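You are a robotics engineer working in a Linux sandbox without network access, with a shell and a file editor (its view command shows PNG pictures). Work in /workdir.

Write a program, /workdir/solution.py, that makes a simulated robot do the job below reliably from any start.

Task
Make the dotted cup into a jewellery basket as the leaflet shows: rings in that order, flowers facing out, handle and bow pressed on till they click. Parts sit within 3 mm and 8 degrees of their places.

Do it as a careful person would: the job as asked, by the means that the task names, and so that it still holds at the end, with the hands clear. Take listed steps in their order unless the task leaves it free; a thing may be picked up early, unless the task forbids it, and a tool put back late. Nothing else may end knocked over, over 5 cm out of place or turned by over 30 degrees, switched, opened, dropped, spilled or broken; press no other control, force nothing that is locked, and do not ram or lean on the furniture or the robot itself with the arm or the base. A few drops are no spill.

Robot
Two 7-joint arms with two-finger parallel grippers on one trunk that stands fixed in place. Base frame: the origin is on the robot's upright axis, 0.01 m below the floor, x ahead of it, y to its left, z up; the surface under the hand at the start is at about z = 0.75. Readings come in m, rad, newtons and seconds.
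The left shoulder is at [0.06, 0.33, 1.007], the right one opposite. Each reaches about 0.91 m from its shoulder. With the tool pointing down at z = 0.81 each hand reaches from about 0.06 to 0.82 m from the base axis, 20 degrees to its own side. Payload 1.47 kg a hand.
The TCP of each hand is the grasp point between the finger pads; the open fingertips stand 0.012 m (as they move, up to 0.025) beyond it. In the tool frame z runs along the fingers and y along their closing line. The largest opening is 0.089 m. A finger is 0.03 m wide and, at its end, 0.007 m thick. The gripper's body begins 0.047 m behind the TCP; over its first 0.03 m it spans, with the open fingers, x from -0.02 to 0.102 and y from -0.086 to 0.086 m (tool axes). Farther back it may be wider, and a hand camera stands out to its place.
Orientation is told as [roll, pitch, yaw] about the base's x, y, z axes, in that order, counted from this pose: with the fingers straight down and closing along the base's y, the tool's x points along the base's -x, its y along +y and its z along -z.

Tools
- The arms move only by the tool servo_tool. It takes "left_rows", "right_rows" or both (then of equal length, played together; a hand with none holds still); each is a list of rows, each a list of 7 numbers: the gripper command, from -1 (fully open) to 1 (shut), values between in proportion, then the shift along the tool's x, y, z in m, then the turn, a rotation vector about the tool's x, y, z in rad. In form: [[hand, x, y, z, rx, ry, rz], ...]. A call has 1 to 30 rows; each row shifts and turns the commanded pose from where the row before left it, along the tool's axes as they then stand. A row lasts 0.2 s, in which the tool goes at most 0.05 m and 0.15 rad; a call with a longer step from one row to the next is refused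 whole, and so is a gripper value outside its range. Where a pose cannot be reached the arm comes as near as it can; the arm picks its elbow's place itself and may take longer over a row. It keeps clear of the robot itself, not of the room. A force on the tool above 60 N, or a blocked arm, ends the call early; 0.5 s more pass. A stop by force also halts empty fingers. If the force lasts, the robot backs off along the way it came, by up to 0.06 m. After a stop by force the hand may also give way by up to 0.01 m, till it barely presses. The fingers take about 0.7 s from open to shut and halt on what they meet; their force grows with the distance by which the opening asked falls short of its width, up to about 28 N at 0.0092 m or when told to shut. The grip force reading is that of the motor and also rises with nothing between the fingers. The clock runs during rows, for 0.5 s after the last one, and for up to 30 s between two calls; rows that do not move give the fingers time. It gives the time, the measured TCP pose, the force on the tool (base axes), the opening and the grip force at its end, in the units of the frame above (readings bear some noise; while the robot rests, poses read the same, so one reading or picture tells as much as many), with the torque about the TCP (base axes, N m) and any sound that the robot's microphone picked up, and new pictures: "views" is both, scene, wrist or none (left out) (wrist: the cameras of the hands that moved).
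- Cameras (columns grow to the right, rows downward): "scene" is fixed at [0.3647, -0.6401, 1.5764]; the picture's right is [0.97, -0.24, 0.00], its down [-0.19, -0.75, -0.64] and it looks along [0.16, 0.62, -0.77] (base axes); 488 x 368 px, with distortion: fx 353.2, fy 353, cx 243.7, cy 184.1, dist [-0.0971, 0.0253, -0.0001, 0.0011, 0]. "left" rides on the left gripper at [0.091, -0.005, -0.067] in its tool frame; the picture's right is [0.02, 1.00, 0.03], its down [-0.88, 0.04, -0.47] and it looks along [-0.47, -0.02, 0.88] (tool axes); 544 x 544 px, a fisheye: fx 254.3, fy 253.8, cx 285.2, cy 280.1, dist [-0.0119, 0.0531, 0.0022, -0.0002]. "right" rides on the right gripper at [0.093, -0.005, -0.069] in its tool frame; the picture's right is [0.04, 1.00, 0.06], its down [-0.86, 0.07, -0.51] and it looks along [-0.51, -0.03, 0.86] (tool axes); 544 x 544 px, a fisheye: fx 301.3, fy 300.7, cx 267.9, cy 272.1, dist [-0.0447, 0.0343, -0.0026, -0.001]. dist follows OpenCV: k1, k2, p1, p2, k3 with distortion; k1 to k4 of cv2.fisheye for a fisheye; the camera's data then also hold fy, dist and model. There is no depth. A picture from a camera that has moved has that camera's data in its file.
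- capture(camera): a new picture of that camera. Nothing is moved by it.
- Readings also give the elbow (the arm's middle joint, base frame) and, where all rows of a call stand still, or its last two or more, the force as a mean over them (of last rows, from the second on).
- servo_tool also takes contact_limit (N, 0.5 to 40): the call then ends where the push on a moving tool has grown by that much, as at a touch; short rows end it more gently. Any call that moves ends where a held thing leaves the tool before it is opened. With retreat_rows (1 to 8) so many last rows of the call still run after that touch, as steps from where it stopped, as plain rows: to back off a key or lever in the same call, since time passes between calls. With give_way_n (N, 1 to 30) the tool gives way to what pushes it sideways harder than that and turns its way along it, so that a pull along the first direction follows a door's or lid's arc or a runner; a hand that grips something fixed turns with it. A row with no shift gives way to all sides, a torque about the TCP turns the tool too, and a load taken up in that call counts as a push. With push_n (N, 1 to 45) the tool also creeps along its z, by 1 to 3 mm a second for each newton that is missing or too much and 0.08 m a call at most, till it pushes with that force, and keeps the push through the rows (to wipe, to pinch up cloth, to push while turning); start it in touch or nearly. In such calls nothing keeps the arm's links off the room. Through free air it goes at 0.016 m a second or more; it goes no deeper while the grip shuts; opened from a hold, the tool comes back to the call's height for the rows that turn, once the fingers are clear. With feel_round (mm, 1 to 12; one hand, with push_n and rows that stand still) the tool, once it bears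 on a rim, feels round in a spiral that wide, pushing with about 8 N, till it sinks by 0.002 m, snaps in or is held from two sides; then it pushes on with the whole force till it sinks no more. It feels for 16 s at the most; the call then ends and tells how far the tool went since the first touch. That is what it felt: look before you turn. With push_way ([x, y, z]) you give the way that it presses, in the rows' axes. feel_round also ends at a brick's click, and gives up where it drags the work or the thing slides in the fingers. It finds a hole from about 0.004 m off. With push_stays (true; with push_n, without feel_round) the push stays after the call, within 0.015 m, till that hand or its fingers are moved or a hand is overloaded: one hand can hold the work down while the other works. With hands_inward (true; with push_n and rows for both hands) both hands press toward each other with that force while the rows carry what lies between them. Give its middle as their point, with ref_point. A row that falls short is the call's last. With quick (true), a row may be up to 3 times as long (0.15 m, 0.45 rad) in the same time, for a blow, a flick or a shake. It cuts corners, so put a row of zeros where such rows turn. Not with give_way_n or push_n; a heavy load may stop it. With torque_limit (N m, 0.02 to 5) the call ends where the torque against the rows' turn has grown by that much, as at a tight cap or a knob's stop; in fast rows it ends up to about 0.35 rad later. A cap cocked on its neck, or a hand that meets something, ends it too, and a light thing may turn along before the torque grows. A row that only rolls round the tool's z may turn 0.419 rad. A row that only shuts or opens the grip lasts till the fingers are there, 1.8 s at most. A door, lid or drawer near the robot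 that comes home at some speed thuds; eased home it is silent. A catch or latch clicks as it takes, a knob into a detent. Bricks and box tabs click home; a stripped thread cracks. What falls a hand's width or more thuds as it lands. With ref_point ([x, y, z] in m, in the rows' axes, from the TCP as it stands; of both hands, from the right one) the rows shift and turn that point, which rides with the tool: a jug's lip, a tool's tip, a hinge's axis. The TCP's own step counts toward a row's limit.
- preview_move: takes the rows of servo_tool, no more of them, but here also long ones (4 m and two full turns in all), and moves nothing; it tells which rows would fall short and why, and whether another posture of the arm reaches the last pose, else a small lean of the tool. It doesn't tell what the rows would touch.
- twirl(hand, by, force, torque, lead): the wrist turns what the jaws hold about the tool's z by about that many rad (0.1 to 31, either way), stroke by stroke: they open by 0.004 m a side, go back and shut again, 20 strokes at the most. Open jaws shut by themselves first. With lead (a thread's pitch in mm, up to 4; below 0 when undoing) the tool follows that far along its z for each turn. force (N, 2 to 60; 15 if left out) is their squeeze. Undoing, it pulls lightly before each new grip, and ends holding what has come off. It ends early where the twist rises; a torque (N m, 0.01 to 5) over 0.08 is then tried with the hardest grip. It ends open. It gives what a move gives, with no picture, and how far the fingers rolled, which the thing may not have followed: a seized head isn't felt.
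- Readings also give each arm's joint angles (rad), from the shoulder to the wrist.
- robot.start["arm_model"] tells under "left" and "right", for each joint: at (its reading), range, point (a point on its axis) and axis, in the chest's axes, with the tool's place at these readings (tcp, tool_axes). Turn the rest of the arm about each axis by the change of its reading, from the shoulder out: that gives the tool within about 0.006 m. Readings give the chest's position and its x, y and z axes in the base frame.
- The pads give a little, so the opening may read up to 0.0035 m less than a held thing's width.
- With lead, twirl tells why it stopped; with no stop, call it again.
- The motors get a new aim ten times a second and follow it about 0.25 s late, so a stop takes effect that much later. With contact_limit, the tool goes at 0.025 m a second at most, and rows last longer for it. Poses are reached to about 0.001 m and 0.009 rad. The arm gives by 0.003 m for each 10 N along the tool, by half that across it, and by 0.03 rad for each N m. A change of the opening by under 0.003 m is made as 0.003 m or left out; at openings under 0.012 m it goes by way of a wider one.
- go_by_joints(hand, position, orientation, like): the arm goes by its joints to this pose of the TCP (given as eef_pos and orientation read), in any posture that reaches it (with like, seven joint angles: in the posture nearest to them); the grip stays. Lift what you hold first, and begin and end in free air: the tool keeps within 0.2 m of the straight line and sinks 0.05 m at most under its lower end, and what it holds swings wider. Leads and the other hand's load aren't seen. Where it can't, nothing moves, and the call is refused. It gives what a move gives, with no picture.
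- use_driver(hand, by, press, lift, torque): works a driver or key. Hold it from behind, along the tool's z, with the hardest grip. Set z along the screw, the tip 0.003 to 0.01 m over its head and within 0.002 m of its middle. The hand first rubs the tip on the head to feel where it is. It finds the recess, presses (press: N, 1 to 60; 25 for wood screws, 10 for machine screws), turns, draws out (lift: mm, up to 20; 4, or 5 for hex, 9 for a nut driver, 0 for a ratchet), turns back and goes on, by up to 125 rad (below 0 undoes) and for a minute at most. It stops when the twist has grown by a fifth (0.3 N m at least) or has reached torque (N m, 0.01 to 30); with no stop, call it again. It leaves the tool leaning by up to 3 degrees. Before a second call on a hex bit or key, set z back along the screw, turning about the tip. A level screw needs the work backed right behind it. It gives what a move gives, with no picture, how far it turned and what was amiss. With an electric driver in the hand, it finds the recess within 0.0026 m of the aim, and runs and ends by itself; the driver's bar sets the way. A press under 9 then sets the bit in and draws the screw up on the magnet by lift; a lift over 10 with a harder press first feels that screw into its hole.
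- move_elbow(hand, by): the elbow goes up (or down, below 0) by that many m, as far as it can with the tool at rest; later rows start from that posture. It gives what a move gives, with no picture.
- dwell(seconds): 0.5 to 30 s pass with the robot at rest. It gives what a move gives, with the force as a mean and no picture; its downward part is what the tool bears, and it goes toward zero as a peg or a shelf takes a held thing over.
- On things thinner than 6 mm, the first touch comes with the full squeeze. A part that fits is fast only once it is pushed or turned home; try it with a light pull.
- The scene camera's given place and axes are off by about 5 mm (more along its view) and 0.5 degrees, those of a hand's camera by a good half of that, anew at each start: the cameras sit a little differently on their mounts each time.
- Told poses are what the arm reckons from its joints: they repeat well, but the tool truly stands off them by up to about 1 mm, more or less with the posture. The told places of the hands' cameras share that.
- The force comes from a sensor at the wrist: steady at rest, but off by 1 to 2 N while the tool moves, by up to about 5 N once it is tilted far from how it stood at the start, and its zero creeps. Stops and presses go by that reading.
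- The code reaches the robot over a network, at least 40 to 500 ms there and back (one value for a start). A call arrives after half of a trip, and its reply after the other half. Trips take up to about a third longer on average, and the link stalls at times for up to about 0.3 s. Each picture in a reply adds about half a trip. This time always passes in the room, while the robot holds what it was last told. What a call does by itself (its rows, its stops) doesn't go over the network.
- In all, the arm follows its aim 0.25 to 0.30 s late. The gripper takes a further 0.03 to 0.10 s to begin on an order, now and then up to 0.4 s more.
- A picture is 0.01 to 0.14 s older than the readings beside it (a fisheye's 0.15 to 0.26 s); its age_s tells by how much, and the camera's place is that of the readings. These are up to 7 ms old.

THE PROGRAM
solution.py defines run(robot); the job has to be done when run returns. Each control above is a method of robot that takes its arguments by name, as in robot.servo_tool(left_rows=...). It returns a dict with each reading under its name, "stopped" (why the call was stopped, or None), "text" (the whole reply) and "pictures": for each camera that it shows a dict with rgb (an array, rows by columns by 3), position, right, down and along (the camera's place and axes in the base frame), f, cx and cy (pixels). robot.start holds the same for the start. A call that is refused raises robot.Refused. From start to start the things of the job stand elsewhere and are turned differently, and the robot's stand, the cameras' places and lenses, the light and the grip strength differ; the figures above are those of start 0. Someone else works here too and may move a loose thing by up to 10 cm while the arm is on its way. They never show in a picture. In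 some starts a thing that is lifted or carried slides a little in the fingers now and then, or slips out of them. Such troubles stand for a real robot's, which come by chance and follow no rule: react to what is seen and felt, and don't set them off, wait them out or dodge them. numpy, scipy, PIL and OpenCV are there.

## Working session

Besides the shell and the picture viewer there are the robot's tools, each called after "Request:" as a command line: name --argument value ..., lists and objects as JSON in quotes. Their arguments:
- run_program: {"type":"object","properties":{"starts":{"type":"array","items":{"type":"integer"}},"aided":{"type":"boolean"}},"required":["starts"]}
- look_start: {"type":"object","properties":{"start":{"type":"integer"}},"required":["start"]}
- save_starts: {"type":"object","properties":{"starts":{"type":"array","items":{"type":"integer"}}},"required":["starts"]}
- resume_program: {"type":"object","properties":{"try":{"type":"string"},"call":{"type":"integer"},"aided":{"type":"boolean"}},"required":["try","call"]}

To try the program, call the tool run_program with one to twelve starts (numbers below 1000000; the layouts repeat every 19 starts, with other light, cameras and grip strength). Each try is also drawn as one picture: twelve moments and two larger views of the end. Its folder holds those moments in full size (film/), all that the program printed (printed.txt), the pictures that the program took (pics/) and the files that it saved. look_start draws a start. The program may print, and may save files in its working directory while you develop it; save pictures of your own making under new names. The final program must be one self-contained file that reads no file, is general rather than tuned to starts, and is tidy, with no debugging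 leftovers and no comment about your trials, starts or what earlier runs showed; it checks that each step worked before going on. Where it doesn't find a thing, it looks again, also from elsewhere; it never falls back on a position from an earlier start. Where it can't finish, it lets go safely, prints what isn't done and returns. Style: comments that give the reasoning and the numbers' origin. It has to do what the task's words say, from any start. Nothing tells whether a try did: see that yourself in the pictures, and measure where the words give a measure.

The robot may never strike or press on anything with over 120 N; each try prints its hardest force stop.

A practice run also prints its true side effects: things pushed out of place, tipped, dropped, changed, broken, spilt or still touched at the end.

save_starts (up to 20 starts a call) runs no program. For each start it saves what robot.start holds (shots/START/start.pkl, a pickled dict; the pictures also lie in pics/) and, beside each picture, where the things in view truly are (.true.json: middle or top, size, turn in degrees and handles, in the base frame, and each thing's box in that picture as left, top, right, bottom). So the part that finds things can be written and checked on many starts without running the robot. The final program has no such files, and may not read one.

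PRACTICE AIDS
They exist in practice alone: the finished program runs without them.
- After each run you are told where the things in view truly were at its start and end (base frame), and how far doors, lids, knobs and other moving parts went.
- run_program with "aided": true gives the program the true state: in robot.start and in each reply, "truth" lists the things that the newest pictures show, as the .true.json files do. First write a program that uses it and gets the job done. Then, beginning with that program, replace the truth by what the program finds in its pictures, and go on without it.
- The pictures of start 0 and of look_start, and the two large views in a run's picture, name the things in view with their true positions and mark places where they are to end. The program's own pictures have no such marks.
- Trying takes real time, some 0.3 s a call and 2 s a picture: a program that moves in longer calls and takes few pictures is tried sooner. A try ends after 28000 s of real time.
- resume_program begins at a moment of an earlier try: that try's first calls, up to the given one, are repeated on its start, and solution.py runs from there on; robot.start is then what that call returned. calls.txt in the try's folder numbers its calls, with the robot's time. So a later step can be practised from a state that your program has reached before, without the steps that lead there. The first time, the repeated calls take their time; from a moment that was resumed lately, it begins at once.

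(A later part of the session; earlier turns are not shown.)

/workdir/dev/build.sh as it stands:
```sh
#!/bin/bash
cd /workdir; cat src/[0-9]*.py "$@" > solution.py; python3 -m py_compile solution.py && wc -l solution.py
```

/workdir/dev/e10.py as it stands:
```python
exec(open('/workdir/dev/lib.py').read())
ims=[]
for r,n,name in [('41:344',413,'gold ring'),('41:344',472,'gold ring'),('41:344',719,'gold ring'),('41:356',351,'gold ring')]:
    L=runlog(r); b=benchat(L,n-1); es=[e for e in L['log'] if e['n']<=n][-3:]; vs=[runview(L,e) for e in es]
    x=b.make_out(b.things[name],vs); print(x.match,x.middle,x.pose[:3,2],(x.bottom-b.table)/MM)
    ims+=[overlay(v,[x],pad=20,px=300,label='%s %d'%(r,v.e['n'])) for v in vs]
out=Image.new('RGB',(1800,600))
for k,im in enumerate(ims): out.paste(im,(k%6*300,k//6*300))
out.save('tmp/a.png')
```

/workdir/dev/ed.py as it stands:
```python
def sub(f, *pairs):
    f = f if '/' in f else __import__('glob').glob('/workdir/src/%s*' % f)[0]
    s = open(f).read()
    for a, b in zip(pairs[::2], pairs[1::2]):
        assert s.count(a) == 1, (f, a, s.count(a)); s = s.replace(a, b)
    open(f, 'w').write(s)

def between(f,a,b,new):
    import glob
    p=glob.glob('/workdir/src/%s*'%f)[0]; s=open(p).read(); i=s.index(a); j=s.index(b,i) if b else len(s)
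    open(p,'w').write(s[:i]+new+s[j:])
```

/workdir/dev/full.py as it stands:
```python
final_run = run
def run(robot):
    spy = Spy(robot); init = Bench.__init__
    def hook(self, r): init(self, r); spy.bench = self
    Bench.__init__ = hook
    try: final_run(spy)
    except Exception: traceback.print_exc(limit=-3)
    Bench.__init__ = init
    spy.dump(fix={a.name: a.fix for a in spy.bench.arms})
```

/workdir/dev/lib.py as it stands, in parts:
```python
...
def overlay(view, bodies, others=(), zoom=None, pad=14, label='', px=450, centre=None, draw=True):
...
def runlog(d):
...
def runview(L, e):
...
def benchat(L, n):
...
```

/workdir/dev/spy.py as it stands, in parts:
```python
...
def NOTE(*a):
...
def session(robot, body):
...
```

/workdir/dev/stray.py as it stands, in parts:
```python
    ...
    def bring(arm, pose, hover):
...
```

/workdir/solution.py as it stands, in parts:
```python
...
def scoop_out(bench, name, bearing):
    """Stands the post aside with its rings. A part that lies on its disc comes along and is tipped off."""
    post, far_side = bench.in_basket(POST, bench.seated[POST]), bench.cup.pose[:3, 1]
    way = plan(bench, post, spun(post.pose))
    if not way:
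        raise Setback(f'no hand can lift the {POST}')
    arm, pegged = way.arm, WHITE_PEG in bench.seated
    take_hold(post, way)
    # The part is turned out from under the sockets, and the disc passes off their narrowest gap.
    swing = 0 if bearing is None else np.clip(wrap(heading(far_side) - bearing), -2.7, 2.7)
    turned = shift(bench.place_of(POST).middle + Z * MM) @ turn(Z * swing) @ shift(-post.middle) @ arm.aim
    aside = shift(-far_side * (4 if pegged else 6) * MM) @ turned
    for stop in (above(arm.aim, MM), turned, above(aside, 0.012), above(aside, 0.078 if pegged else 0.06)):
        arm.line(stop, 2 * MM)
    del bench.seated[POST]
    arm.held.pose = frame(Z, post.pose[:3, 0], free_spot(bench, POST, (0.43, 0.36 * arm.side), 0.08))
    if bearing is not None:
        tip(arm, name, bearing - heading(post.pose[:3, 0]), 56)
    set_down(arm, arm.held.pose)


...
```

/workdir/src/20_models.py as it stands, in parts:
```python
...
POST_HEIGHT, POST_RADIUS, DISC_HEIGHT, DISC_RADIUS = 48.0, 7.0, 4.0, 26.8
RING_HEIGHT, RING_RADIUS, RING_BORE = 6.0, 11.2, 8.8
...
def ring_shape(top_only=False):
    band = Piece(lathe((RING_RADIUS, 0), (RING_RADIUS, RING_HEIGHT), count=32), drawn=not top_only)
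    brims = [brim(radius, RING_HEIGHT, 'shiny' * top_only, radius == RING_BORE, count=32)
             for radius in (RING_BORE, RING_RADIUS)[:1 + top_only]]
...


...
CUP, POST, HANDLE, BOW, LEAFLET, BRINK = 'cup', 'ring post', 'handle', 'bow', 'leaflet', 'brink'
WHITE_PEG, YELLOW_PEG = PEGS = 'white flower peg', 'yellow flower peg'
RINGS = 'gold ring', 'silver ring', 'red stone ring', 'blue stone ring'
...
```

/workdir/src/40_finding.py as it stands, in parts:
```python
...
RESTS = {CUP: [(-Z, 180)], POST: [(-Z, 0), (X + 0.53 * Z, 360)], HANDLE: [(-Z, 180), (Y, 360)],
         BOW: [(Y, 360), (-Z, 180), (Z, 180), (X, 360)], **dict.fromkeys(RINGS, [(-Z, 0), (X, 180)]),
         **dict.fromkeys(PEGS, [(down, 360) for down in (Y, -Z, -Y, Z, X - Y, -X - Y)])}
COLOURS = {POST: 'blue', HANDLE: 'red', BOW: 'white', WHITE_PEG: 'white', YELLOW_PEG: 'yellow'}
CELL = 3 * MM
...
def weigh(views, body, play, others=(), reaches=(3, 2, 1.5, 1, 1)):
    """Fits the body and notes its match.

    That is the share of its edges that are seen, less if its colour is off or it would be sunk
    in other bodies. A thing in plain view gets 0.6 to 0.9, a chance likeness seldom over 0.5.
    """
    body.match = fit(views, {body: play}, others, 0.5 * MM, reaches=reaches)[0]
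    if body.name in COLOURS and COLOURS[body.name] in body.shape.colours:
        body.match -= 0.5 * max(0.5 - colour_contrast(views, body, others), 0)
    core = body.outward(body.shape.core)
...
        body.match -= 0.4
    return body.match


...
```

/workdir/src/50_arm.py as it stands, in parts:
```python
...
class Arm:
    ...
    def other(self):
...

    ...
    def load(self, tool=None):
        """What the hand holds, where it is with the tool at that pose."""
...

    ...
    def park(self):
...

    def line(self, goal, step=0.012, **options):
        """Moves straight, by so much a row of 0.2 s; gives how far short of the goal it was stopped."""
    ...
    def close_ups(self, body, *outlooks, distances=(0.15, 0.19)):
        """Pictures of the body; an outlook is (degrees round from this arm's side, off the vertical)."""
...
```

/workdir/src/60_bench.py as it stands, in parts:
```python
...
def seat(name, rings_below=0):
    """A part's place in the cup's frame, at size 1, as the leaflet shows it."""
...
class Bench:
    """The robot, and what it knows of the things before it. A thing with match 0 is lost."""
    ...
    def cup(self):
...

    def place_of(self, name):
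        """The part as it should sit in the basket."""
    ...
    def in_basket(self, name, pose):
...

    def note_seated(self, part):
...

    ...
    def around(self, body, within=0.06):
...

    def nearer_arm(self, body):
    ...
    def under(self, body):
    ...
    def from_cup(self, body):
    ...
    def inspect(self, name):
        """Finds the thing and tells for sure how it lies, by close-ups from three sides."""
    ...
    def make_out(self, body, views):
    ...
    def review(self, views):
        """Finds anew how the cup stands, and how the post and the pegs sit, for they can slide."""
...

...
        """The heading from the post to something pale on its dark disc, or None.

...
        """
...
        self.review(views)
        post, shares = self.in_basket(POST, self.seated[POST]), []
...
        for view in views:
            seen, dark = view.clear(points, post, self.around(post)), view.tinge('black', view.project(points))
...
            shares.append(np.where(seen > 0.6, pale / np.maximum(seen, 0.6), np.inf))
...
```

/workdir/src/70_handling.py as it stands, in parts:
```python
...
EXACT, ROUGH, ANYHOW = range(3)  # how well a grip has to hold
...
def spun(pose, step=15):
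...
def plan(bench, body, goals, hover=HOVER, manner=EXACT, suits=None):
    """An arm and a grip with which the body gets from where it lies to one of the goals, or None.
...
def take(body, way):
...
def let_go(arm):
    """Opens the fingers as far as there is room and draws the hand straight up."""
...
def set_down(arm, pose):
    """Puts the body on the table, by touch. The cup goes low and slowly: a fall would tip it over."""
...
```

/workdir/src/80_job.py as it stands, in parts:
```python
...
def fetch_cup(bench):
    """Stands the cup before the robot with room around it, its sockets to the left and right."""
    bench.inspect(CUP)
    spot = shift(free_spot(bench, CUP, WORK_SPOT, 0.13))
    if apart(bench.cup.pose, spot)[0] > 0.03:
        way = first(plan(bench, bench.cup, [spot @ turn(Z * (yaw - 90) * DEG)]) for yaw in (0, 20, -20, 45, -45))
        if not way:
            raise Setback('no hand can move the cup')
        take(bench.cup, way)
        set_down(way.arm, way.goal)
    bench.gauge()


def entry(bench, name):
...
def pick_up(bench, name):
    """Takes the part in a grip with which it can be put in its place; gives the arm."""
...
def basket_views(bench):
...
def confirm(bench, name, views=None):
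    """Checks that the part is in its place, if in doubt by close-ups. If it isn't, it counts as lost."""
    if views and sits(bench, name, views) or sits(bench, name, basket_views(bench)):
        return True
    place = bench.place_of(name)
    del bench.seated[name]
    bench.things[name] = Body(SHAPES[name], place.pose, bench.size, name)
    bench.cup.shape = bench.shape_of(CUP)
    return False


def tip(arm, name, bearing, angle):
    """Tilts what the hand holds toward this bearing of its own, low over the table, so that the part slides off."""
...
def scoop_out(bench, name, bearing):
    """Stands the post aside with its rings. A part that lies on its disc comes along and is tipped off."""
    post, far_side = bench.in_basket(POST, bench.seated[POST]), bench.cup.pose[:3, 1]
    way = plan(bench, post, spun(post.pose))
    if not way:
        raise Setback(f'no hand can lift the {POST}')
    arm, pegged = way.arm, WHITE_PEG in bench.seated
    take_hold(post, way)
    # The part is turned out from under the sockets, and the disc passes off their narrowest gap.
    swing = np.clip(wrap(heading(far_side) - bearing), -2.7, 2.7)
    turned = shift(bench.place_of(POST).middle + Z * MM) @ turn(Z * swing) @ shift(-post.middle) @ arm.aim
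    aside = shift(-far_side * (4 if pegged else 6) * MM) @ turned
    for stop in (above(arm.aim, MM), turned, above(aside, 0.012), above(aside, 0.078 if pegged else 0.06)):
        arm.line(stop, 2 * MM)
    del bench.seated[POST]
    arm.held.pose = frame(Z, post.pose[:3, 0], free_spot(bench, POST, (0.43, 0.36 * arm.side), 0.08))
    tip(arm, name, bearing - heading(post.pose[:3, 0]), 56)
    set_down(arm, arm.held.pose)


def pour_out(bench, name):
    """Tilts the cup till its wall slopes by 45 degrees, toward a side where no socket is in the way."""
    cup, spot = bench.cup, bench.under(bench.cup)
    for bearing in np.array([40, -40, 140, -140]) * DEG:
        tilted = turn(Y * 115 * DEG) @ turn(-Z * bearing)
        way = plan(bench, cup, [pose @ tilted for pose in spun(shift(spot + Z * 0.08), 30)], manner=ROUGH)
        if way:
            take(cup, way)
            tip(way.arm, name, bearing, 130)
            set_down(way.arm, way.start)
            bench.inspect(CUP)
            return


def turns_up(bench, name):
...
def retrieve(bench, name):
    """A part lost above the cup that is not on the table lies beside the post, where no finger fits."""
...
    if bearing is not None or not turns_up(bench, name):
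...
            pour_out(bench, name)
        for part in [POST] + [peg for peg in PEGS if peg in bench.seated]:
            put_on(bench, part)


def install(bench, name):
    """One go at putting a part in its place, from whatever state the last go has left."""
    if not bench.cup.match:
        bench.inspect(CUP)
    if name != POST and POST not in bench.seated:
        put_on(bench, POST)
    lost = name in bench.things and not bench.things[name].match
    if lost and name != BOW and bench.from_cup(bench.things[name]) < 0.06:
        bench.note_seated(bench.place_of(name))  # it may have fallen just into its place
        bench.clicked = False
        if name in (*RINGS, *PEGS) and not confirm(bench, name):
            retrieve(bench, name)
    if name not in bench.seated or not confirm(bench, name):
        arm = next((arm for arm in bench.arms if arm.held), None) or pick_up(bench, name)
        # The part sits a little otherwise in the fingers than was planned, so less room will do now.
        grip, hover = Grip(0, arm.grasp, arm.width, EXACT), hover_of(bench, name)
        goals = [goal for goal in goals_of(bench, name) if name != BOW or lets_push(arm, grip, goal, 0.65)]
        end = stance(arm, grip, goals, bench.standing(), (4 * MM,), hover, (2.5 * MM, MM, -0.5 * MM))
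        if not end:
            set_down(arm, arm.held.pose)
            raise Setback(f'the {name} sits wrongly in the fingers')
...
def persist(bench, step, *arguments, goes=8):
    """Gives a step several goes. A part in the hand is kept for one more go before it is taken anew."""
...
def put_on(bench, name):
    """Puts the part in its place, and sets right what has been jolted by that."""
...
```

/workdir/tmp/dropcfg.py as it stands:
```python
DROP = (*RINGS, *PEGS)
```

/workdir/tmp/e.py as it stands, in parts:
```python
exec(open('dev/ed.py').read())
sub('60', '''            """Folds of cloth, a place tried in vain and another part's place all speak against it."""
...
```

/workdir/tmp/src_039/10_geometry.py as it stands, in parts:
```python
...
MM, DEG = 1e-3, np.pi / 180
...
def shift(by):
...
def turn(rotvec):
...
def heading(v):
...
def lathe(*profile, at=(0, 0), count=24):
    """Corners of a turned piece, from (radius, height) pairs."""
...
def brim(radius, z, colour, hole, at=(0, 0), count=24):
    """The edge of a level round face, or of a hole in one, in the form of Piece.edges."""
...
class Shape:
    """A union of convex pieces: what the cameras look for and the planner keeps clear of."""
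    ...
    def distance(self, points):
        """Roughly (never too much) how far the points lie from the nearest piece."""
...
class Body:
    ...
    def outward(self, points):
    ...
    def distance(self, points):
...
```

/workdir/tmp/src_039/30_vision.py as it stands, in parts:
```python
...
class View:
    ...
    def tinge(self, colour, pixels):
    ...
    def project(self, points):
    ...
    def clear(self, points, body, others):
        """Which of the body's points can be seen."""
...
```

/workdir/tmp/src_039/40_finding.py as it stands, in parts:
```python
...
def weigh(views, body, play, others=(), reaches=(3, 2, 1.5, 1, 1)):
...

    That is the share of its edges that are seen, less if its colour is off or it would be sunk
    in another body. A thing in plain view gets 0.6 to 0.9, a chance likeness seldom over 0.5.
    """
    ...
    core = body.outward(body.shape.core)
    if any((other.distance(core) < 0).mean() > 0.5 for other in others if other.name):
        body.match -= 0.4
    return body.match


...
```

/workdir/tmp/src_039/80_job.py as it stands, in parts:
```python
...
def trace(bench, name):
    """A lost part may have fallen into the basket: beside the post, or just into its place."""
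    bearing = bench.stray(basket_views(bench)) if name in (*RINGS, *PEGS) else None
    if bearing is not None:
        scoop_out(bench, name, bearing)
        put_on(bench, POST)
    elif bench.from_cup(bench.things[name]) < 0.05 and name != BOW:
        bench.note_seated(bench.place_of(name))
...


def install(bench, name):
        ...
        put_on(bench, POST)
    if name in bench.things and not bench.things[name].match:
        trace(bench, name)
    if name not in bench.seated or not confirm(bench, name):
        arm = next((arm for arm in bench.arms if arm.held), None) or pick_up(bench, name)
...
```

```bash
cd /workdir && python3 - <<'E'
exec(open('dev/ed.py').read())
sub('20', '''             for radius in (RING_BORE, RING_RADIUS)[:1 + top_only]]
    return Shape([band], brims, 2.3 * MM)
''', '''             for radius in (RING_BORE, RING_RADIUS)[:1 + top_only]]
    underside = brim(RING_BORE, 0, '', True, count=32) * (1, 1, -1)
    return Shape([band], brims + [underside], 2.3 * MM)
''')
sub('40', '''    if any((other.distance(core) < 0).mean() > 0.5 for other in others if other.name):
''', '''    if np.any([other.distance(core) < 0 for other in others if other.name], 0).mean() > 0.5:
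''', 'in another body. A thing', 'in other bodies. A thing')
s=open('src/60_bench.py').read()
i=s.index('    def stray(')
open('src/60_bench.py','w').write(s[:i]+'''    def stray(self):
        """The heading from the post to something pale on its dark disc, or None.

        It has to show in the same seventh of the disc in all views that see most of that, two at
        least. A ring covers a quarter of such a sector or more.
        """
        views = self.nearer_arm(self.cup).close_ups(self.cup, (0, 12), (-120, 12), (120, 12))
        self.review(views)
        post, shares = self.in_basket(POST, self.seated[POST]), []
        points = post.outward(lathe(*[(radius, DISC_HEIGHT) for radius in range(15, 26)], count=91) * MM)
        for view in views:
            seen, dark = view.clear(points, post, self.around(post)), view.tinge('black', view.project(points))
            pale, seen = (np.mean([np.roll(mask.reshape(-1, 91), k, 1) for k in range(-6, 7)], (0, 1))
                          for mask in (seen & (dark < np.median(dark) - 0.4), seen))
            shares.append(np.where(seen > 0.6, pale / np.maximum(seen, 0.6), np.inf))
        covered = np.where(np.isfinite(shares).sum(0) > 1, np.min(shares, 0), 0)
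        NOTE('stray', covered.max() * 100, (np.isfinite(shares).sum(0) > 1).mean())
        middle = covered @ (points[:91] - post.middle)
        return heading(middle) if covered.max() > 0.15 else None
''')
sub('80', '''    bearing = bench.stray(basket_views(bench))
    if bearing is not None or not turns_up(bench, name):
        scoop_out(bench, name, bearing)
        if bearing is None or not turns_up(bench, name):
''', '''    bearing = bench.stray()
    if bearing is not None or not turns_up(bench, name):
        scoop_out(bench, name, bearing or 0)
        if not turns_up(bench, name):
''', '''swing = 0 if bearing is None else np.clip(''', 'swing = np.clip(', '''    if bearing is not None:
        tip(arm, name, bearing - heading(post.pose[:3, 0]), 56)
''', '''    tip(arm, name, bearing - heading(post.pose[:3, 0]), 56)
''', '''        if not way:
            break
        take(part, way)
''', '''        if not way:
            if part.match < 0.7:  # a chance likeness among other things would be hemmed in like this
                bench.misses.append(part)
                part.match = 0
            break
        take(part, way)
''')
E
python3 dev/e10.py
cat > dev/pour.py <<'E'
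def run(robot):
    def body(b):
        persist(b, Bench.survey); persist(b, fetch_cup)
        def one(b, name):
            arm = pick_up(b, name); part, = arm.load(arm.aim)
            pose = shift(b.cup.outward(Z * 0.052) - np.r_[part.middle[:2], part.bottom]) @ part.pose
            bring(arm, pose, 0.01); arm.line(pose @ arm.grasp); b.things[name] = let_go(arm); arm.park(); NOTE('DROPPED', name)
        for name in (RINGS[0], RINGS[3], WHITE_PEG):
            persist(b, one, name, goes=2)
            pour_out(b, name); NOTE('POURED', name)
            print(name, turns_up(b, name), np.round(b.things[name].middle, 3), np.round(b.things[name].pose[2, :3], 1))
    session(robot, body)
E
dev/build.sh dev/spy.py dev/pour.py
```

```text
0.45763384637226723 [ 0.4172 -0.2442  0.7437] [-0.0395  0.9988  0.0304] 0.0
0.40210255294946723 [ 0.5481 -0.2645  0.7458] [ 0.9934 -0.1143 -0.0104] 2.156738041029782
0.47768505870289873 [ 0.4175 -0.2488  0.7437] [-0.4499  0.8927 -0.0253] 0.0
0.5111430137330663 [0.6587 0.238  0.7504] [-0.0014  0.005   1.    ] 12.202580940721463
2336 solution.py
```

Request:
run_program --starts '[344,346,357]' --aided true

```text
start 344: the program ran to its end; ended at 277 s after 154 calls; force stops 0; side effects: none; picture: runs/042_start344/film.png
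truly, at the start (base frame, m): basket body middle [0.689, -0.093, 0.758], turned -87.0 degrees; ring post middle [0.755, 0.164, 0.762], turned 15.0 degrees; wide gold ring middle [0.703, 0.149, 0.749], turned -80.0 degrees; blue stone ring middle [0.634, 0.157, 0.749], turned -80.0 degrees; red stone ring middle [0.695, 0.079, 0.749], turned 132.0 degrees; wide silver ring middle [0.625, 0.088, 0.749], turned 138.0 degrees; white flower peg middle [0.512, -0.332, 0.743], turned 125.0 degrees; yellow flower peg middle [0.599, -0.365, 0.743], turned -126.0 degrees; arched handle middle [0.664, -0.267, 0.786], turned -112.0 degrees; white bow middle [0.671, -0.338, 0.743], turned 166.0 degrees; ring board middle [0.713, 0.148, 0.742], turned -97.0 degrees; trim board middle [0.624, -0.293, 0.746], turned -112.0 degrees
truly, at the end (base frame, m): basket body middle [0.421, -0.001, 0.758], turned -88.0 degrees; ring post middle [0.755, 0.164, 0.762], turned 15.0 degrees; wide gold ring middle [0.703, 0.149, 0.749], turned -80.0 degrees; blue stone ring middle [0.634, 0.157, 0.749], turned -80.0 degrees; red stone ring middle [0.695, 0.079, 0.749], turned 132.0 degrees; wide silver ring middle [0.625, 0.088, 0.749], turned 138.0 degrees; white flower peg middle [0.512, -0.332, 0.743], turned 125.0 degrees; yellow flower peg middle [0.599, -0.365, 0.743], turned -126.0 degrees; arched handle middle [0.664, -0.267, 0.786], turned -112.0 degrees; white bow middle [0.671, -0.338, 0.743], turned 166.0 degrees; ring board middle [0.713, 0.148, 0.742], turned -97.0 degrees; jewellery basket leaflet middle [0.936, -0.121, 0.865], turned -99.0 degrees; trim board middle [0.624, -0.293, 0.746], turned -112.0 degrees
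Traceback (most recent call last):
  File "solution.py", line 1826, in goals_of
    return spun(release(bench, name), 360 if name in PEGS else 180 if name in (HANDLE, BOW) else 15)
                ~~~~~~~^^^^^^^^^^^^^
  File "solution.py", line 1816, in release
    pose = bench.place_of(name).pose
           ~~~~~~~~~~~~~~^^^^^^
  File "solution.py", line 1276, in place_of
    pose[:2, 3] = self.seated[POST][:2, 3]
                  ~~~~~~~~~~~^^^^^^
KeyError: 'ring post'
276.5 154 35

start 346: the program ran to its end; ended at 292 s after 176 calls; force stops 0; side effects: none; picture: runs/042_start346/film.png
truly, at the start (base frame, m): basket body middle [0.712, -0.04, 0.776], turned -84.0 degrees; ring post middle [0.688, 0.332, 0.78], turned -58.0 degrees; wide gold ring middle [0.629, 0.25, 0.766], turned -105.0 degrees; blue stone ring middle [0.7, 0.22, 0.766], turned 91.0 degrees; red stone ring middle [0.599, 0.18, 0.766], turned -51.0 degrees; wide silver ring middle [0.668, 0.15, 0.766], turned 160.0 degrees; white flower peg middle [0.427, -0.299, 0.76], turned 2.0 degrees; yellow flower peg middle [0.581, -0.403, 0.76], turned -62.0 degrees; arched handle middle [0.62, -0.263, 0.806], turned -109.0 degrees; white bow middle [0.572, -0.237, 0.76], turned 27.0 degrees; trim board middle [0.578, -0.294, 0.763], turned -109.0 degrees; ring board middle [0.708, 0.215, 0.758], turned -114.0 degrees
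truly, at the end (base frame, m): basket body middle [0.41, 0.0, 0.776], turned -90.0 degrees; ring post middle [0.688, 0.332, 0.78], turned -58.0 degrees; wide gold ring middle [0.629, 0.25, 0.766], turned -105.0 degrees; blue stone ring middle [0.7, 0.22, 0.766], turned 91.0 degrees; red stone ring middle [0.599, 0.18, 0.766], turned -51.0 degrees; wide silver ring middle [0.668, 0.15, 0.766], turned 160.0 degrees; white flower peg middle [0.427, -0.299, 0.76], turned 2.0 degrees; arched handle middle [0.62, -0.263, 0.806], turned -109.0 degrees; white bow middle [0.572, -0.237, 0.76], turned 27.0 degrees; ring board middle [0.708, 0.215, 0.758], turned -114.0 degrees; trim board middle [0.578, -0.294, 0.763], turned -109.0 degrees; jewellery basket leaflet middle [0.941, -0.101, 0.881], turned -97.0 degrees
Traceback (most recent call last):
  File "solution.py", line 1826, in goals_of
    return spun(release(bench, name), 360 if name in PEGS else 180 if name in (HANDLE, BOW) else 15)
                ~~~~~~~^^^^^^^^^^^^^
  File "solution.py", line 1816, in release
    pose = bench.place_of(name).pose
           ~~~~~~~~~~~~~~^^^^^^
  File "solution.py", line 1276, in place_of
    pose[:2, 3] = self.seated[POST][:2, 3]
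                  ~~~~~~~~~~~^^^^^^
KeyError: 'ring post'
291.9 176 40

start 357: the program ran to its end; ended at 293 s after 157 calls; force stops 0; side effects: none; picture: runs/042_start357/film.png
truly, at the start (base frame, m): basket body middle [0.748, -0.297, 0.766], turned -130.0 degrees; ring post middle [0.827, -0.074, 0.769], turned 46.0 degrees; wide gold ring middle [0.674, -0.044, 0.756], turned -82.0 degrees; blue stone ring middle [0.756, 0.016, 0.756], turned 88.0 degrees; red stone ring middle [0.685, 0.027, 0.756], turned 113.0 degrees; wide silver ring middle [0.745, -0.055, 0.756], turned -40.0 degrees; white flower peg middle [0.51, -0.554, 0.751], turned 33.0 degrees; yellow flower peg middle [0.773, -0.408, 0.756], turned -61.0 degrees; arched handle middle [0.678, -0.48, 0.794], turned -103.0 degrees; white bow middle [0.692, -0.417, 0.75], turned -3.0 degrees; trim board middle [0.641, -0.513, 0.753], turned -103.0 degrees
truly, at the end (base frame, m): basket body middle [0.48, -0.041, 0.766], turned -88.0 degrees; ring post middle [0.827, -0.074, 0.769], turned 46.0 degrees; wide gold ring middle [0.674, -0.044, 0.756], turned -82.0 degrees; blue stone ring middle [0.756, 0.016, 0.756], turned 88.0 degrees; red stone ring middle [0.685, 0.027, 0.756], turned 113.0 degrees; wide silver ring middle [0.745, -0.055, 0.756], turned -40.0 degrees; white flower peg middle [0.51, -0.554, 0.751], turned 33.0 degrees; yellow flower peg middle [0.773, -0.408, 0.756], turned -61.0 degrees; arched handle middle [0.678, -0.48, 0.794], turned -103.0 degrees; white bow middle [0.692, -0.417, 0.75], turned -3.0 degrees; ring board middle [0.766, 0.014, 0.749], turned -99.0 degrees; jewellery basket leaflet middle [0.968, -0.292, 0.872],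 turned -103.0 degrees; trim board middle [0.641, -0.513, 0.753], turned -103.0 degrees
Traceback (most recent call last):
  File "solution.py", line 1826, in goals_of
    return spun(release(bench, name), 360 if name in PEGS else 180 if name in (HANDLE, BOW) else 15)
                ~~~~~~~^^^^^^^^^^^^^
  File "solution.py", line 1816, in release
    pose = bench.place_of(name).pose
           ~~~~~~~~~~~~~~^^^^^^
  File "solution.py", line 1276, in place_of
    pose[:2, 3] = self.seated[POST][:2, 3]
                  ~~~~~~~~~~~^^^^^^
KeyError: 'ring post'
291.8 157 49
```

```bash
cd /workdir && cat > dev/e10.py <<'E'
exec(open('/workdir/dev/lib.py').read())
ims=[]
for r,n,name in [('41:344',413,'gold ring'),('41:344',528,'gold ring'),('41:344',719,'gold ring')]:
    L=runlog(r); b=benchat(L,n-1); es=[e for e in L['log'] if e['n']<=n][-3:]; vs=[runview(L,e) for e in es]
    x=b.make_out(b.things[name],vs); print(x.match,x.middle,x.pose[:3,2],(x.bottom-b.table)/MM, b.table)
    for e in es: t=e['truth']['wide gold ring']; print('  ',t['centre'],t['yaw'],t['tilt'])
    ims+=[overlay(v,[x],pad=8,px=400,label='%s %d'%(r,v.e['n'])) for v in vs]
out=Image.new('RGB',(1200,1200))
for k,im in enumerate(ims): out.paste(im,(k%3*400,k//3*400))
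out.save('tmp/a.png')
E
python3 dev/e10.py
```

```text
0.45763384637226723 [ 0.4172 -0.2442  0.7437] [-0.0395  0.9988  0.0304] 0.0 0.73238366093983
   [0.418, -0.249, 0.744] -162.0 63
   [0.418, -0.249, 0.744] -162.0 63
   [0.418, -0.249, 0.744] -162.0 63
0.4297941210840122 [ 0.4176 -0.2522  0.7438] [ 0.0231  0.9973 -0.0695] 0.0 0.73238366093983
   [0.418, -0.249, 0.744] -162.0 63
   [0.418, -0.249, 0.744] -162.0 63
   [0.418, -0.249, 0.744] -162.0 63
0.47768505870289873 [ 0.4175 -0.2488  0.7437] [-0.4499  0.8927 -0.0253] 0.0 0.73238366093983
   [0.418, -0.249, 0.744] -162.0 63
   [0.418, -0.249, 0.744] -162.0 63
   [0.418, -0.249, 0.744] -162.0 63
```

View /workdir/tmp/a.png

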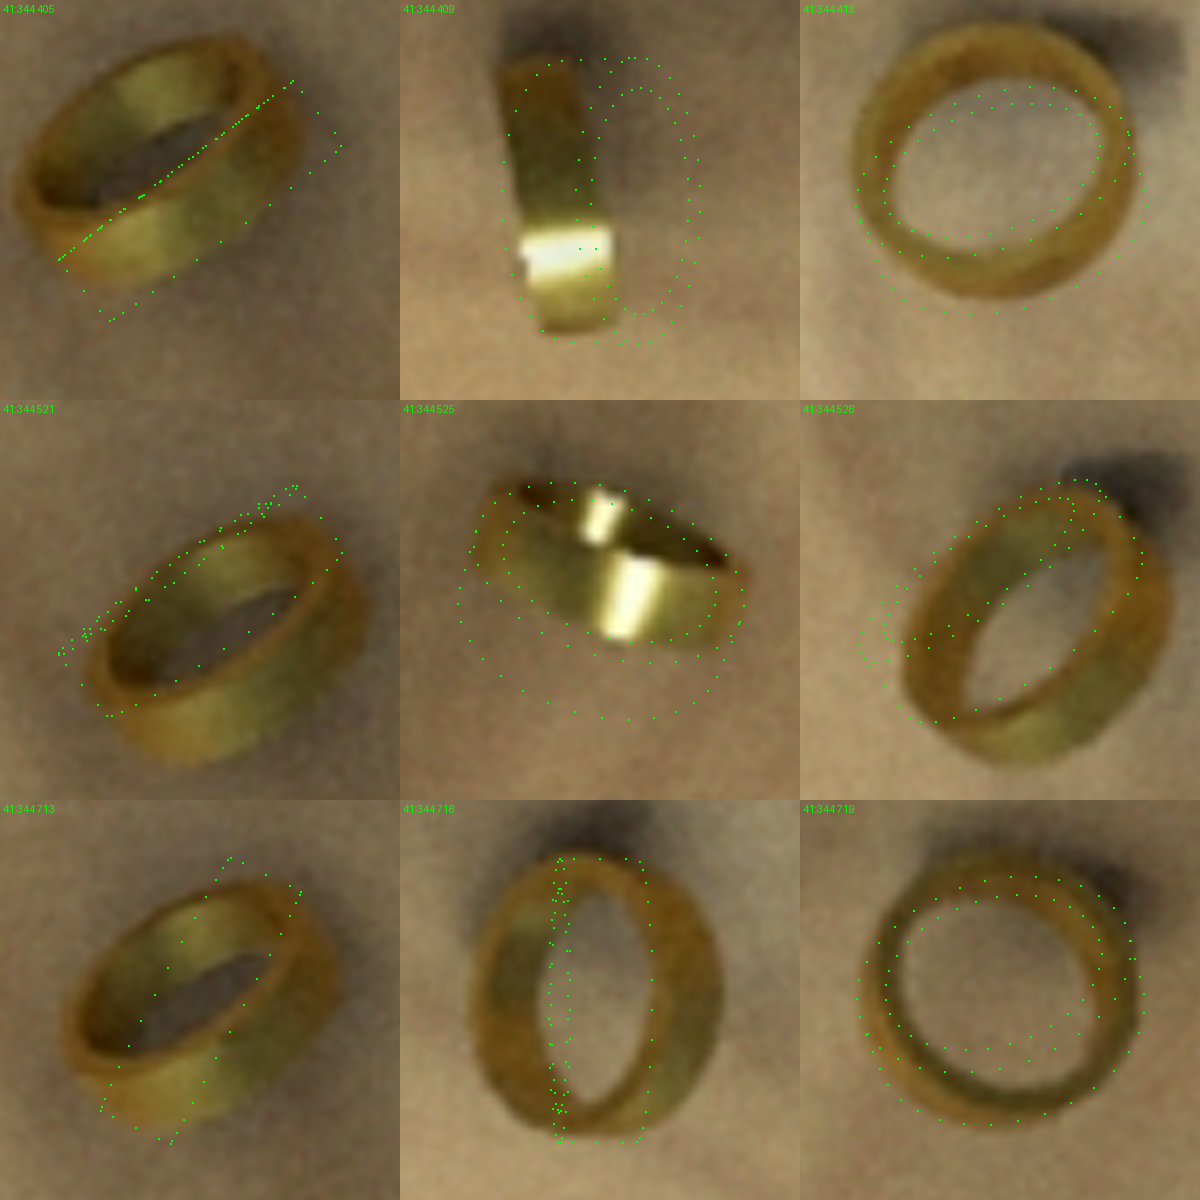

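```bash
cd /workdir && python3 - <<'E'
exec(open('dev/ed.py').read())
sub('40', '''         BOW: [(Y, 360), (-Z, 180), (Z, 180), (X, 360)], **dict.fromkeys(RINGS, [(-Z, 0), (X, 180)]),
''', '''         BOW: [(Y, 360), (-Z, 180), (Z, 180), (X, 360)],
         **dict.fromkeys(RINGS, [(-Z, 0), (X, 180), (X - 0.5 * Z, 360)]),
''')
E
python3 dev/e10.py | grep -v "^  "
cat > dev/pour.py <<'E'
def run(robot):
    def body(b):
        if CUP not in b.things: persist(b, Bench.survey); persist(b, fetch_cup)
        def one(b, name):
            b.seated[POST] = seat(POST)
            try: arm = pick_up(b, name)
            finally: del b.seated[POST]
            part, = arm.load(arm.aim)
            pose = shift(b.cup.outward(Z * 0.052) - np.r_[part.middle[:2], part.bottom]) @ part.pose
            bring(arm, pose, 0.01); arm.line(pose @ arm.grasp, contact_limit=2); b.things[name] = let_go(arm); arm.park(); NOTE('DROPPED', name)
        for name in (RINGS[0], RINGS[3], WHITE_PEG):
            persist(b, one, name, goes=2)
            pour_out(b, name); NOTE('POURED', name)
            print(name, turns_up(b, name), np.round(b.things[name].middle, 3), np.round(b.things[name].pose[2, :3], 1))
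    session(robot, body)
E
dev/build.sh dev/spy.py dev/pour.py
```

```text
0.7465556843901552 [ 0.4173 -0.2484  0.7438] [-0.1105 -0.8873  0.4477] 0.0 0.73238366093983
0.7206521378507359 [ 0.4176 -0.2486  0.7438] [-0.0905 -0.8894  0.4481] 0.0 0.73238366093983
0.7256244202525198 [ 0.4179 -0.2486  0.7438] [-0.1053 -0.8838  0.4558] 0.0 0.73238366093983
2340 solution.py
```

Request:
run_program --starts '[344,346,357]' --aided true

```text
start 344: the program ran to its end; ended at 876 s after 490 calls; force stops 0; side effects: jb white is still touched; picture: runs/043_start344/film.png
truly, at the start (base frame, m): basket body middle [0.689, -0.093, 0.758], turned -87.0 degrees; ring post middle [0.755, 0.164, 0.762], turned 15.0 degrees; wide gold ring middle [0.703, 0.149, 0.749], turned -80.0 degrees; blue stone ring middle [0.634, 0.157, 0.749], turned -80.0 degrees; red stone ring middle [0.695, 0.079, 0.749], turned 132.0 degrees; wide silver ring middle [0.625, 0.088, 0.749], turned 138.0 degrees; white flower peg middle [0.512, -0.332, 0.743], turned 125.0 degrees; yellow flower peg middle [0.599, -0.365, 0.743], turned -126.0 degrees; arched handle middle [0.664, -0.267, 0.786], turned -112.0 degrees; white bow middle [0.671, -0.338, 0.743], turned 166.0 degrees; ring board middle [0.713, 0.148, 0.742], turned -97.0 degrees; trim board middle [0.624, -0.293, 0.746], turned -112.0 degrees
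truly, at the end (base frame, m): 
gold ring True [0.438 0.186 0.735] [ 0. -0.  1.]
blue stone ring True [0.454 0.278 0.735] [0. 0. 1.]
Setback: there is no free way for the right arm.
Setback: the white flower peg is nowhere to be seen.
Traceback (most recent call last):
  File "solution.py", line 2331, in one
    try: arm = pick_up(b, name)
               ~~~~~~~^^^^^^^^^
  File "solution.py", line 1897, in pick_up
    bench.inspect(name)
    ~~~~~~~~~~~~~^^^^^^
  File "solution.py", line 1423, in inspect
    raise Setback(f'the {name} is nowhere to be seen')
<run_path>.Setback: the white flower peg is nowhere to be seen
875.4 490 64

start 346: the program ran to its end; ended at 1245 s after 744 calls; force stops 0; side effects: none; picture: runs/043_start346/film.png
truly, at the start (base frame, m): basket body middle [0.712, -0.04, 0.776], turned -84.0 degrees; ring post middle [0.688, 0.332, 0.78], turned -58.0 degrees; wide gold ring middle [0.629, 0.25, 0.766], turned -105.0 degrees; blue stone ring middle [0.7, 0.22, 0.766], turned 91.0 degrees; red stone ring middle [0.599, 0.18, 0.766], turned -51.0 degrees; wide silver ring middle [0.668, 0.15, 0.766], turned 160.0 degrees; white flower peg middle [0.427, -0.299, 0.76], turned 2.0 degrees; yellow flower peg middle [0.581, -0.403, 0.76], turned -62.0 degrees; arched handle middle [0.62, -0.263, 0.806], turned -109.0 degrees; white bow middle [0.572, -0.237, 0.76], turned 27.0 degrees; trim board middle [0.578, -0.294, 0.763], turned -109.0 degrees; ring board middle [0.708, 0.215, 0.758], turned -114.0 degrees
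truly, at the end (base frame, m): basket body middle [0.415, 0.004, 0.776], turned -88.0 degrees; ring post middle [0.688, 0.332, 0.78], turned -58.0 degrees; wide gold ring middle [0.629, 0.25, 0.766], turned -105.0 degrees; blue stone ring middle [0.433, 0.172, 0.761], turned 2.0 degrees; red stone ring middle [0.481, 0.259, 0.761], turned 90.0 degrees; wide silver ring middle [0.668, 0.15, 0.766], turned 160.0 degrees; white flower peg middle [0.42, -0.007, 0.76], turned 8.0 degrees; yellow flower peg middle [0.581, -0.403, 0.76], turned -62.0 degrees; arched handle middle [0.62, -0.263, 0.806], turned -109.0 degrees; white bow middle [0.572, -0.237, 0.76], turned 27.0 degrees; trim board middle [0.578, -0.294, 0.763], turned -109.0 degrees
truly, parts that move: teal box left front ear turns from 90 (shut) to 0 (open) degrees: -0 at the start, -0 to -0 on the way, -0 at the end; teal box left side turns from 90 (shut) to 0 (open) degrees: -0 at the start, -0 to -0 on the way, -0 at the end
gold ring True [0.434 0.171 0.762] [-1. -0. -0.]
blue stone ring True [0.482 0.258 0.761] [-1.  -0.  -0.1]
white flower peg False [0.412 0.002 0.811] [-0. -1. -0.]
1244.8 744 113

start 357: the program ran to its end; ended at 901 s after 482 calls; force stops 0; side effects: none; picture: runs/043_start357/film.png
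truly, at the start (base frame, m): basket body middle [0.748, -0.297, 0.766], turned -130.0 degrees; ring post middle [0.827, -0.074, 0.769], turned 46.0 degrees; wide gold ring middle [0.674, -0.044, 0.756], turned -82.0 degrees; blue stone ring middle [0.756, 0.016, 0.756], turned 88.0 degrees; red stone ring middle [0.685, 0.027, 0.756], turned 113.0 degrees; wide silver ring middle [0.745, -0.055, 0.756], turned -40.0 degrees; white flower peg middle [0.51, -0.554, 0.751], turned 33.0 degrees; yellow flower peg middle [0.773, -0.408, 0.756], turned -61.0 degrees; arched handle middle [0.678, -0.48, 0.794], turned -103.0 degrees; white bow middle [0.692, -0.417, 0.75], turned -3.0 degrees; trim board middle [0.641, -0.513, 0.753], turned -103.0 degrees
truly, at the end (base frame, m): 
gold ring True [ 0.429 -0.252  0.743] [0. 0. 1.]
blue stone ring True [ 0.461 -0.147  0.743] [0. 0. 1.]
white flower peg True [ 0.536 -0.277  0.746] [ 0.  1. -0.]
900.6 482 84
```

```bash
cd /workdir && grep -E "DROPPED|POURED" runs/043_start346/notes.txt; python3 - <<'E'
exec(open('/workdir/dev/lib.py').read())
for r in ('43:346','43:357'):
    L=runlog(r)
    print([c[0] for c in L['calls'] if '/tip/line' in c[2]])
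    print('max force', max(np.linalg.norm(c[5][h+'_force']) for c in L['calls'] if 'pour_out' in c[2] for h in ('left','right')))
E
```

```text
181: DROPPED gold ring
240: POURED gold ring
414: DROPPED blue stone ring
472: POURED blue stone ring
588: DROPPED white flower peg
625: POURED white flower peg
[198, 199, 200, 201, 202, 203, 204, 205, 206, 207, 208, 209, 210, 211, 212, 213, 214, 431, 432, 433, 434, 435, 436, 437, 438, 439, 440, 441, 442, 443, 444, 445, 446, 447]
max force 1.063014581273465
[198, 199, 200, 201, 202, 203, 204, 205, 206, 207, 208, 209, 210, 211, 212, 213, 312, 313, 314, 315, 316, 317, 318, 319, 320, 321, 322, 323, 324, 325, 326, 327, 425, 426, 427, 428, 429, 430, 431, 432, 433, 434, 435, 436, 437, 438, 439, 440, 441]
max force 4.370354676682432
```

```bash
cd /workdir && python3 - <<'E'
exec(open('dev/ed.py').read())
between('80', 'def pour_out(', 'def install(', '''def pour_out(bench, name, bearing):
    """Tilts the cup toward this bearing till its wall slopes by 45 degrees, if a hand can."""
    tilted = turn(Y * 115 * DEG) @ turn(-Z * bearing)  # as far as a planned grip may lean
    goals = [pose @ tilted for pose in spun(shift(bench.under(bench.cup) + Z * 0.08), 30)]
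    way = plan(bench, bench.cup, goals, manner=ROUGH)
    if not way:
        return False
    take(bench.cup, way)
    tipped = tip(way.arm, name, bearing, 130)
    set_down(way.arm, way.start)
    bench.inspect(CUP)
    return tipped


def turns_up(bench, name):
    """Whether the lost part is found on the table."""
    lost = bench.things[name]
    with contextlib.suppress(Setback):
        return bool(bench.inspect(name))
    bench.things[name] = lost
    return False


def trace(bench, name):
    """A lost part may have fallen into the cup: just into its place, or beside the post, where no finger fits."""
    over_cup = bench.from_cup(bench.things[name]) < 0.06
    if over_cup and name != BOW:
        bench.note_seated(bench.place_of(name))
        bench.clicked = False
    if name not in (*RINGS, *PEGS) or over_cup and confirm(bench, name):
        return
    bearing = bench.stray()
    if bearing is not None or over_cup and not turns_up(bench, name):
        scoop_out(bench, name, bearing or 0)
        if not turns_up(bench, name):  # these bearings lead past the sockets
            any(pour_out(bench, name, angle * DEG) and turns_up(bench, name) for angle in (40, -40, 140, -140))
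        for part in [POST] + [peg for peg in PEGS if peg in bench.seated]:
            put_on(bench, part)


''')
sub('80', '''    lost = name in bench.things and not bench.things[name].match
    if lost and name != BOW and bench.from_cup(bench.things[name]) < 0.06:
        bench.note_seated(bench.place_of(name))  # it may have fallen just into its place
        bench.clicked = False
        if name in (*RINGS, *PEGS) and not confirm(bench, name):
            retrieve(bench, name)
''', '''    if name in bench.things and not bench.things[name].match:
        trace(bench, name)
''', '''-Z, 0)
            return

''', '''-Z, 0)
            return True
    return False

''')
E
dev/build.sh dev/spy.py dev/full.py tmp/dropcfg.py dev/stray.py
```

```text
2354 solution.py
```

Request:
run_program --starts '[344,346,347,356]' --aided true

```text
start 344: the program ran to its end; ended at 4516 s after 2412 calls; force stops 0; side effects: none; picture: runs/044_start344/film.png
truly, at the start (base frame, m): basket body middle [0.689, -0.093, 0.758], turned -87.0 degrees; ring post middle [0.755, 0.164, 0.762], turned 15.0 degrees; wide gold ring middle [0.703, 0.149, 0.749], turned -80.0 degrees; blue stone ring middle [0.634, 0.157, 0.749], turned -80.0 degrees; red stone ring middle [0.695, 0.079, 0.749], turned 132.0 degrees; wide silver ring middle [0.625, 0.088, 0.749], turned 138.0 degrees; white flower peg middle [0.512, -0.332, 0.743], turned 125.0 degrees; yellow flower peg middle [0.599, -0.365, 0.743], turned -126.0 degrees; arched handle middle [0.664, -0.267, 0.786], turned -112.0 degrees; white bow middle [0.671, -0.338, 0.743], turned 166.0 degrees; ring board middle [0.713, 0.148, 0.742], turned -97.0 degrees; trim board middle [0.624, -0.293,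 0.746], turned -112.0 degrees
truly, at the end (base frame, m): basket body middle [0.419, -0.226, 0.758], turned 180.0 degrees; ring post middle [0.418, -0.226, 0.762], turned -94.0 degrees; blue stone ring middle [0.417, -0.224, 0.751], turned 52.0 degrees; red stone ring middle [0.418, -0.224, 0.757], turned 171.0 degrees; wide silver ring middle [0.418, -0.224, 0.763], turned 0.0 degrees; white flower peg middle [0.418, -0.266, 0.784], turned 0.0 degrees; yellow flower peg middle [0.439, -0.174, 0.739], turned 59.0 degrees; arched handle middle [0.664, -0.267, 0.786], turned -112.0 degrees; white bow middle [0.671, -0.338, 0.743], turned 166.0 degrees; trim board middle [0.624, -0.293, 0.746], turned -112.0 degrees
Setback: the gold ring slipped out of the fingers.
Setback: the blue stone ring slipped out of the fingers.
Setback: the red stone ring slipped out of the fingers.
Setback: the ring post did not go home.
Setback: the silver ring slipped out of the fingers.
Setback: the white flower peg slipped out of the fingers.
Setback: the yellow flower peg slipped out of the fingers.
Setback: the yellow flower peg is not where it was.
Setback: the yellow flower peg is not where it was.
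Setback: the yellow flower peg is not where it was.
Cannot go on: the yellow flower peg is not where it was.
Not in place: yellow flower peg, handle, bow.

start 346: the program ran to its end; ended at 5175 s after 2965 calls; force stops 0; side effects: none; picture: runs/044_start346/film.png
truly, at the start (base frame, m): basket body middle [0.712, -0.04, 0.776], turned -84.0 degrees; ring post middle [0.688, 0.332, 0.78], turned -58.0 degrees; wide gold ring middle [0.629, 0.25, 0.766], turned -105.0 degrees; blue stone ring middle [0.7, 0.22, 0.766], turned 91.0 degrees; red stone ring middle [0.599, 0.18, 0.766], turned -51.0 degrees; wide silver ring middle [0.668, 0.15, 0.766], turned 160.0 degrees; white flower peg middle [0.427, -0.299, 0.76], turned 2.0 degrees; yellow flower peg middle [0.581, -0.403, 0.76], turned -62.0 degrees; arched handle middle [0.62, -0.263, 0.806], turned -109.0 degrees; white bow middle [0.572, -0.237, 0.76], turned 27.0 degrees; trim board middle [0.578, -0.294, 0.763], turned -109.0 degrees; ring board middle [0.708, 0.215, 0.758], turned -114.0 degrees
truly, at the end (base frame, m): basket body middle [0.415, 0.04, 0.776], turned -96.0 degrees; ring post middle [0.413, 0.039, 0.78], turned -17.0 degrees; wide gold ring middle [0.416, 0.04, 0.762], turned -179.0 degrees; blue stone ring middle [0.414, 0.038, 0.768], turned -132.0 degrees; red stone ring middle [0.415, 0.039, 0.775], turned 106.0 degrees; wide silver ring middle [0.415, 0.039, 0.781], turned -134.0 degrees; white flower peg middle [0.371, 0.038, 0.803], turned -87.0 degrees; yellow flower peg middle [0.395, 0.036, 0.775], turned 88.0 degrees; arched handle middle [0.62, -0.263, 0.806], turned -109.0 degrees; white bow middle [0.572, -0.237, 0.76], turned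 27.0 degrees; trim board middle [0.578, -0.294, 0.763], turned -109.0 degrees
Setback: the gold ring slipped out of the fingers.
Setback: the blue stone ring slipped out of the fingers.
Setback: the red stone ring slipped out of the fingers.
Setback: the silver ring slipped out of the fingers.
Setback: the cup is not where it was.
Setback: the white flower peg slipped out of the fingers.
Setback: the white flower peg is nowhere to be seen.
Setback: the yellow flower peg slipped out of the fingers.
Setback: the fingers met something on the way to the ring post.
Setback: the fingers met something on the way to the ring post.
Setback: the fingers met something on the way to the ring post.
Cannot go on: the fingers met something on the way to the ring post.
Not in place: yellow flower peg, handle, bow.

start 347: the program ran to its end; ended at 1644 s after 952 calls; force stops 0; side effects: none; picture: runs/044_start347/film.png
truly, at the start (base frame, m): basket body middle [0.685, 0.124, 0.757], turned -96.0 degrees; ring post middle [0.812, 0.378, 0.76], turned 45.0 degrees; wide gold ring middle [0.692, 0.336, 0.747], turned 91.0 degrees; blue stone ring middle [0.627, 0.262, 0.747], turned 107.0 degrees; red stone ring middle [0.697, 0.267, 0.747], turned -19.0 degrees; wide silver ring middle [0.622, 0.331, 0.747], turned 176.0 degrees; white flower peg middle [0.513, -0.19, 0.747], turned 16.0 degrees; yellow flower peg middle [0.81, -0.132, 0.742], turned 49.0 degrees; arched handle middle [0.703, -0.161, 0.784], turned -103.0 degrees; white bow middle [0.627, -0.292, 0.742], turned 165.0 degrees; trim board middle [0.667, -0.194, 0.745], turned -103.0 degrees
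truly, at the end (base frame, m): basket body middle [0.428, -0.002, 0.757], turned -87.0 degrees; ring post middle [0.428, -0.002, 0.76], turned -82.0 degrees; wide gold ring middle [0.429, 0.0, 0.743], turned 140.0 degrees; blue stone ring middle [0.417, -0.021, 0.743], turned -117.0 degrees; red stone ring middle [0.697, 0.267, 0.747], turned -19.0 degrees; wide silver ring middle [0.622, 0.331, 0.747], turned 176.0 degrees; white flower peg middle [0.513, -0.19, 0.747], turned 16.0 degrees; yellow flower peg middle [0.818, -0.092, 0.74], turned 63.0 degrees; arched handle middle [0.717, -0.139, 0.784], turned -90.0 degrees; white bow middle [0.669, -0.285, 0.742], turned -165.0 degrees
Setback: the gold ring slipped out of the fingers.
Setback: the blue stone ring slipped out of the fingers.
Setback: the fingers did not close on the blue stone ring as they should.
Setback: the fingers did not close on the blue stone ring as they should.
Setback: the blue stone ring is not where it was.
Cannot go on: the blue stone ring is not where it was.
Not in place: silver ring, red stone ring, blue stone ring, white flower peg, yellow flower peg, handle, bow.

start 356: the program ran to its end; ended at 5376 s after 3214 calls; force stops 0; side effects: none; picture: runs/044_start356/film.png
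truly, at the start (base frame, m): basket body middle [0.779, -0.019, 0.76], turned -108.0 degrees; ring post middle [0.715, 0.346, 0.763], turned -124.0 degrees; wide gold ring middle [0.681, 0.3, 0.751], turned -104.0 degrees; blue stone ring middle [0.659, 0.237, 0.751], turned -103.0 degrees; red stone ring middle [0.744, 0.278, 0.751], turned 109.0 degrees; wide silver ring middle [0.722, 0.215, 0.751], turned 138.0 degrees; white flower peg middle [0.61, -0.136, 0.751], turned 155.0 degrees; yellow flower peg middle [0.683, -0.34, 0.746], turned -83.0 degrees; arched handle middle [0.709, -0.238, 0.786], turned -89.0 degrees; white bow middle [0.782, -0.299, 0.745], turned 51.0 degrees; white t-shirt middle [0.523, -0.753, 0.763], its own corners (two of the hem, then the upper outer ends) [[0.583, -0.778, 0.737], [0.565, -0.688, 0.737], [0.538, -0.658, 0.737], [0.557, -0.839, 0.737]], the middle of its top edge [0.426, -0.72, 0.737], 20% lying open
truly, at the end (base frame, m): basket body middle [0.452, -0.005, 0.76], turned -89.0 degrees; ring post middle [0.452, -0.005, 0.763], turned -117.0 degrees; blue stone ring middle [0.453, -0.004, 0.753], turned 178.0 degrees; wide silver ring middle [0.722, 0.215, 0.751], turned 138.0 degrees; white flower peg middle [0.61, -0.136, 0.751], turned 155.0 degrees; yellow flower peg middle [0.683, -0.34, 0.746], turned -83.0 degrees; arched handle middle [0.709, -0.238, 0.786], turned -89.0 degrees; white bow middle [0.782, -0.299, 0.745], turned 51.0 degrees; trim board middle [0.683, -0.276, 0.748], turned -89.0 degrees
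truly, parts that move: teal box left side turns from 90 (shut) to 0 (open) degrees: -0 at the start, -0 to -0 on the way, -0 at the end; teal box left front ear turns from 90 (shut) to 0 (open) degrees: -0 at the start, -0 to -0 on the way, -0 at the end; teal box left back ear turns from 90 (shut) to 0 (open) degrees: 0 at the start, 0 to 0 on the way, 0 at the end
Setback: the gold ring slipped out of the fingers.
Setback: the blue stone ring slipped out of the fingers.
Setback: the red stone ring slipped out of the fingers.
Setback: the red stone ring is nowhere to be seen.
Setback: the red stone ring is nowhere to be seen.
Setback: the red stone ring is nowhere to be seen.
Cannot go on: the red stone ring is nowhere to be seen.
Not in place: silver ring, red stone ring, white flower peg, yellow flower peg, handle, bow.
```

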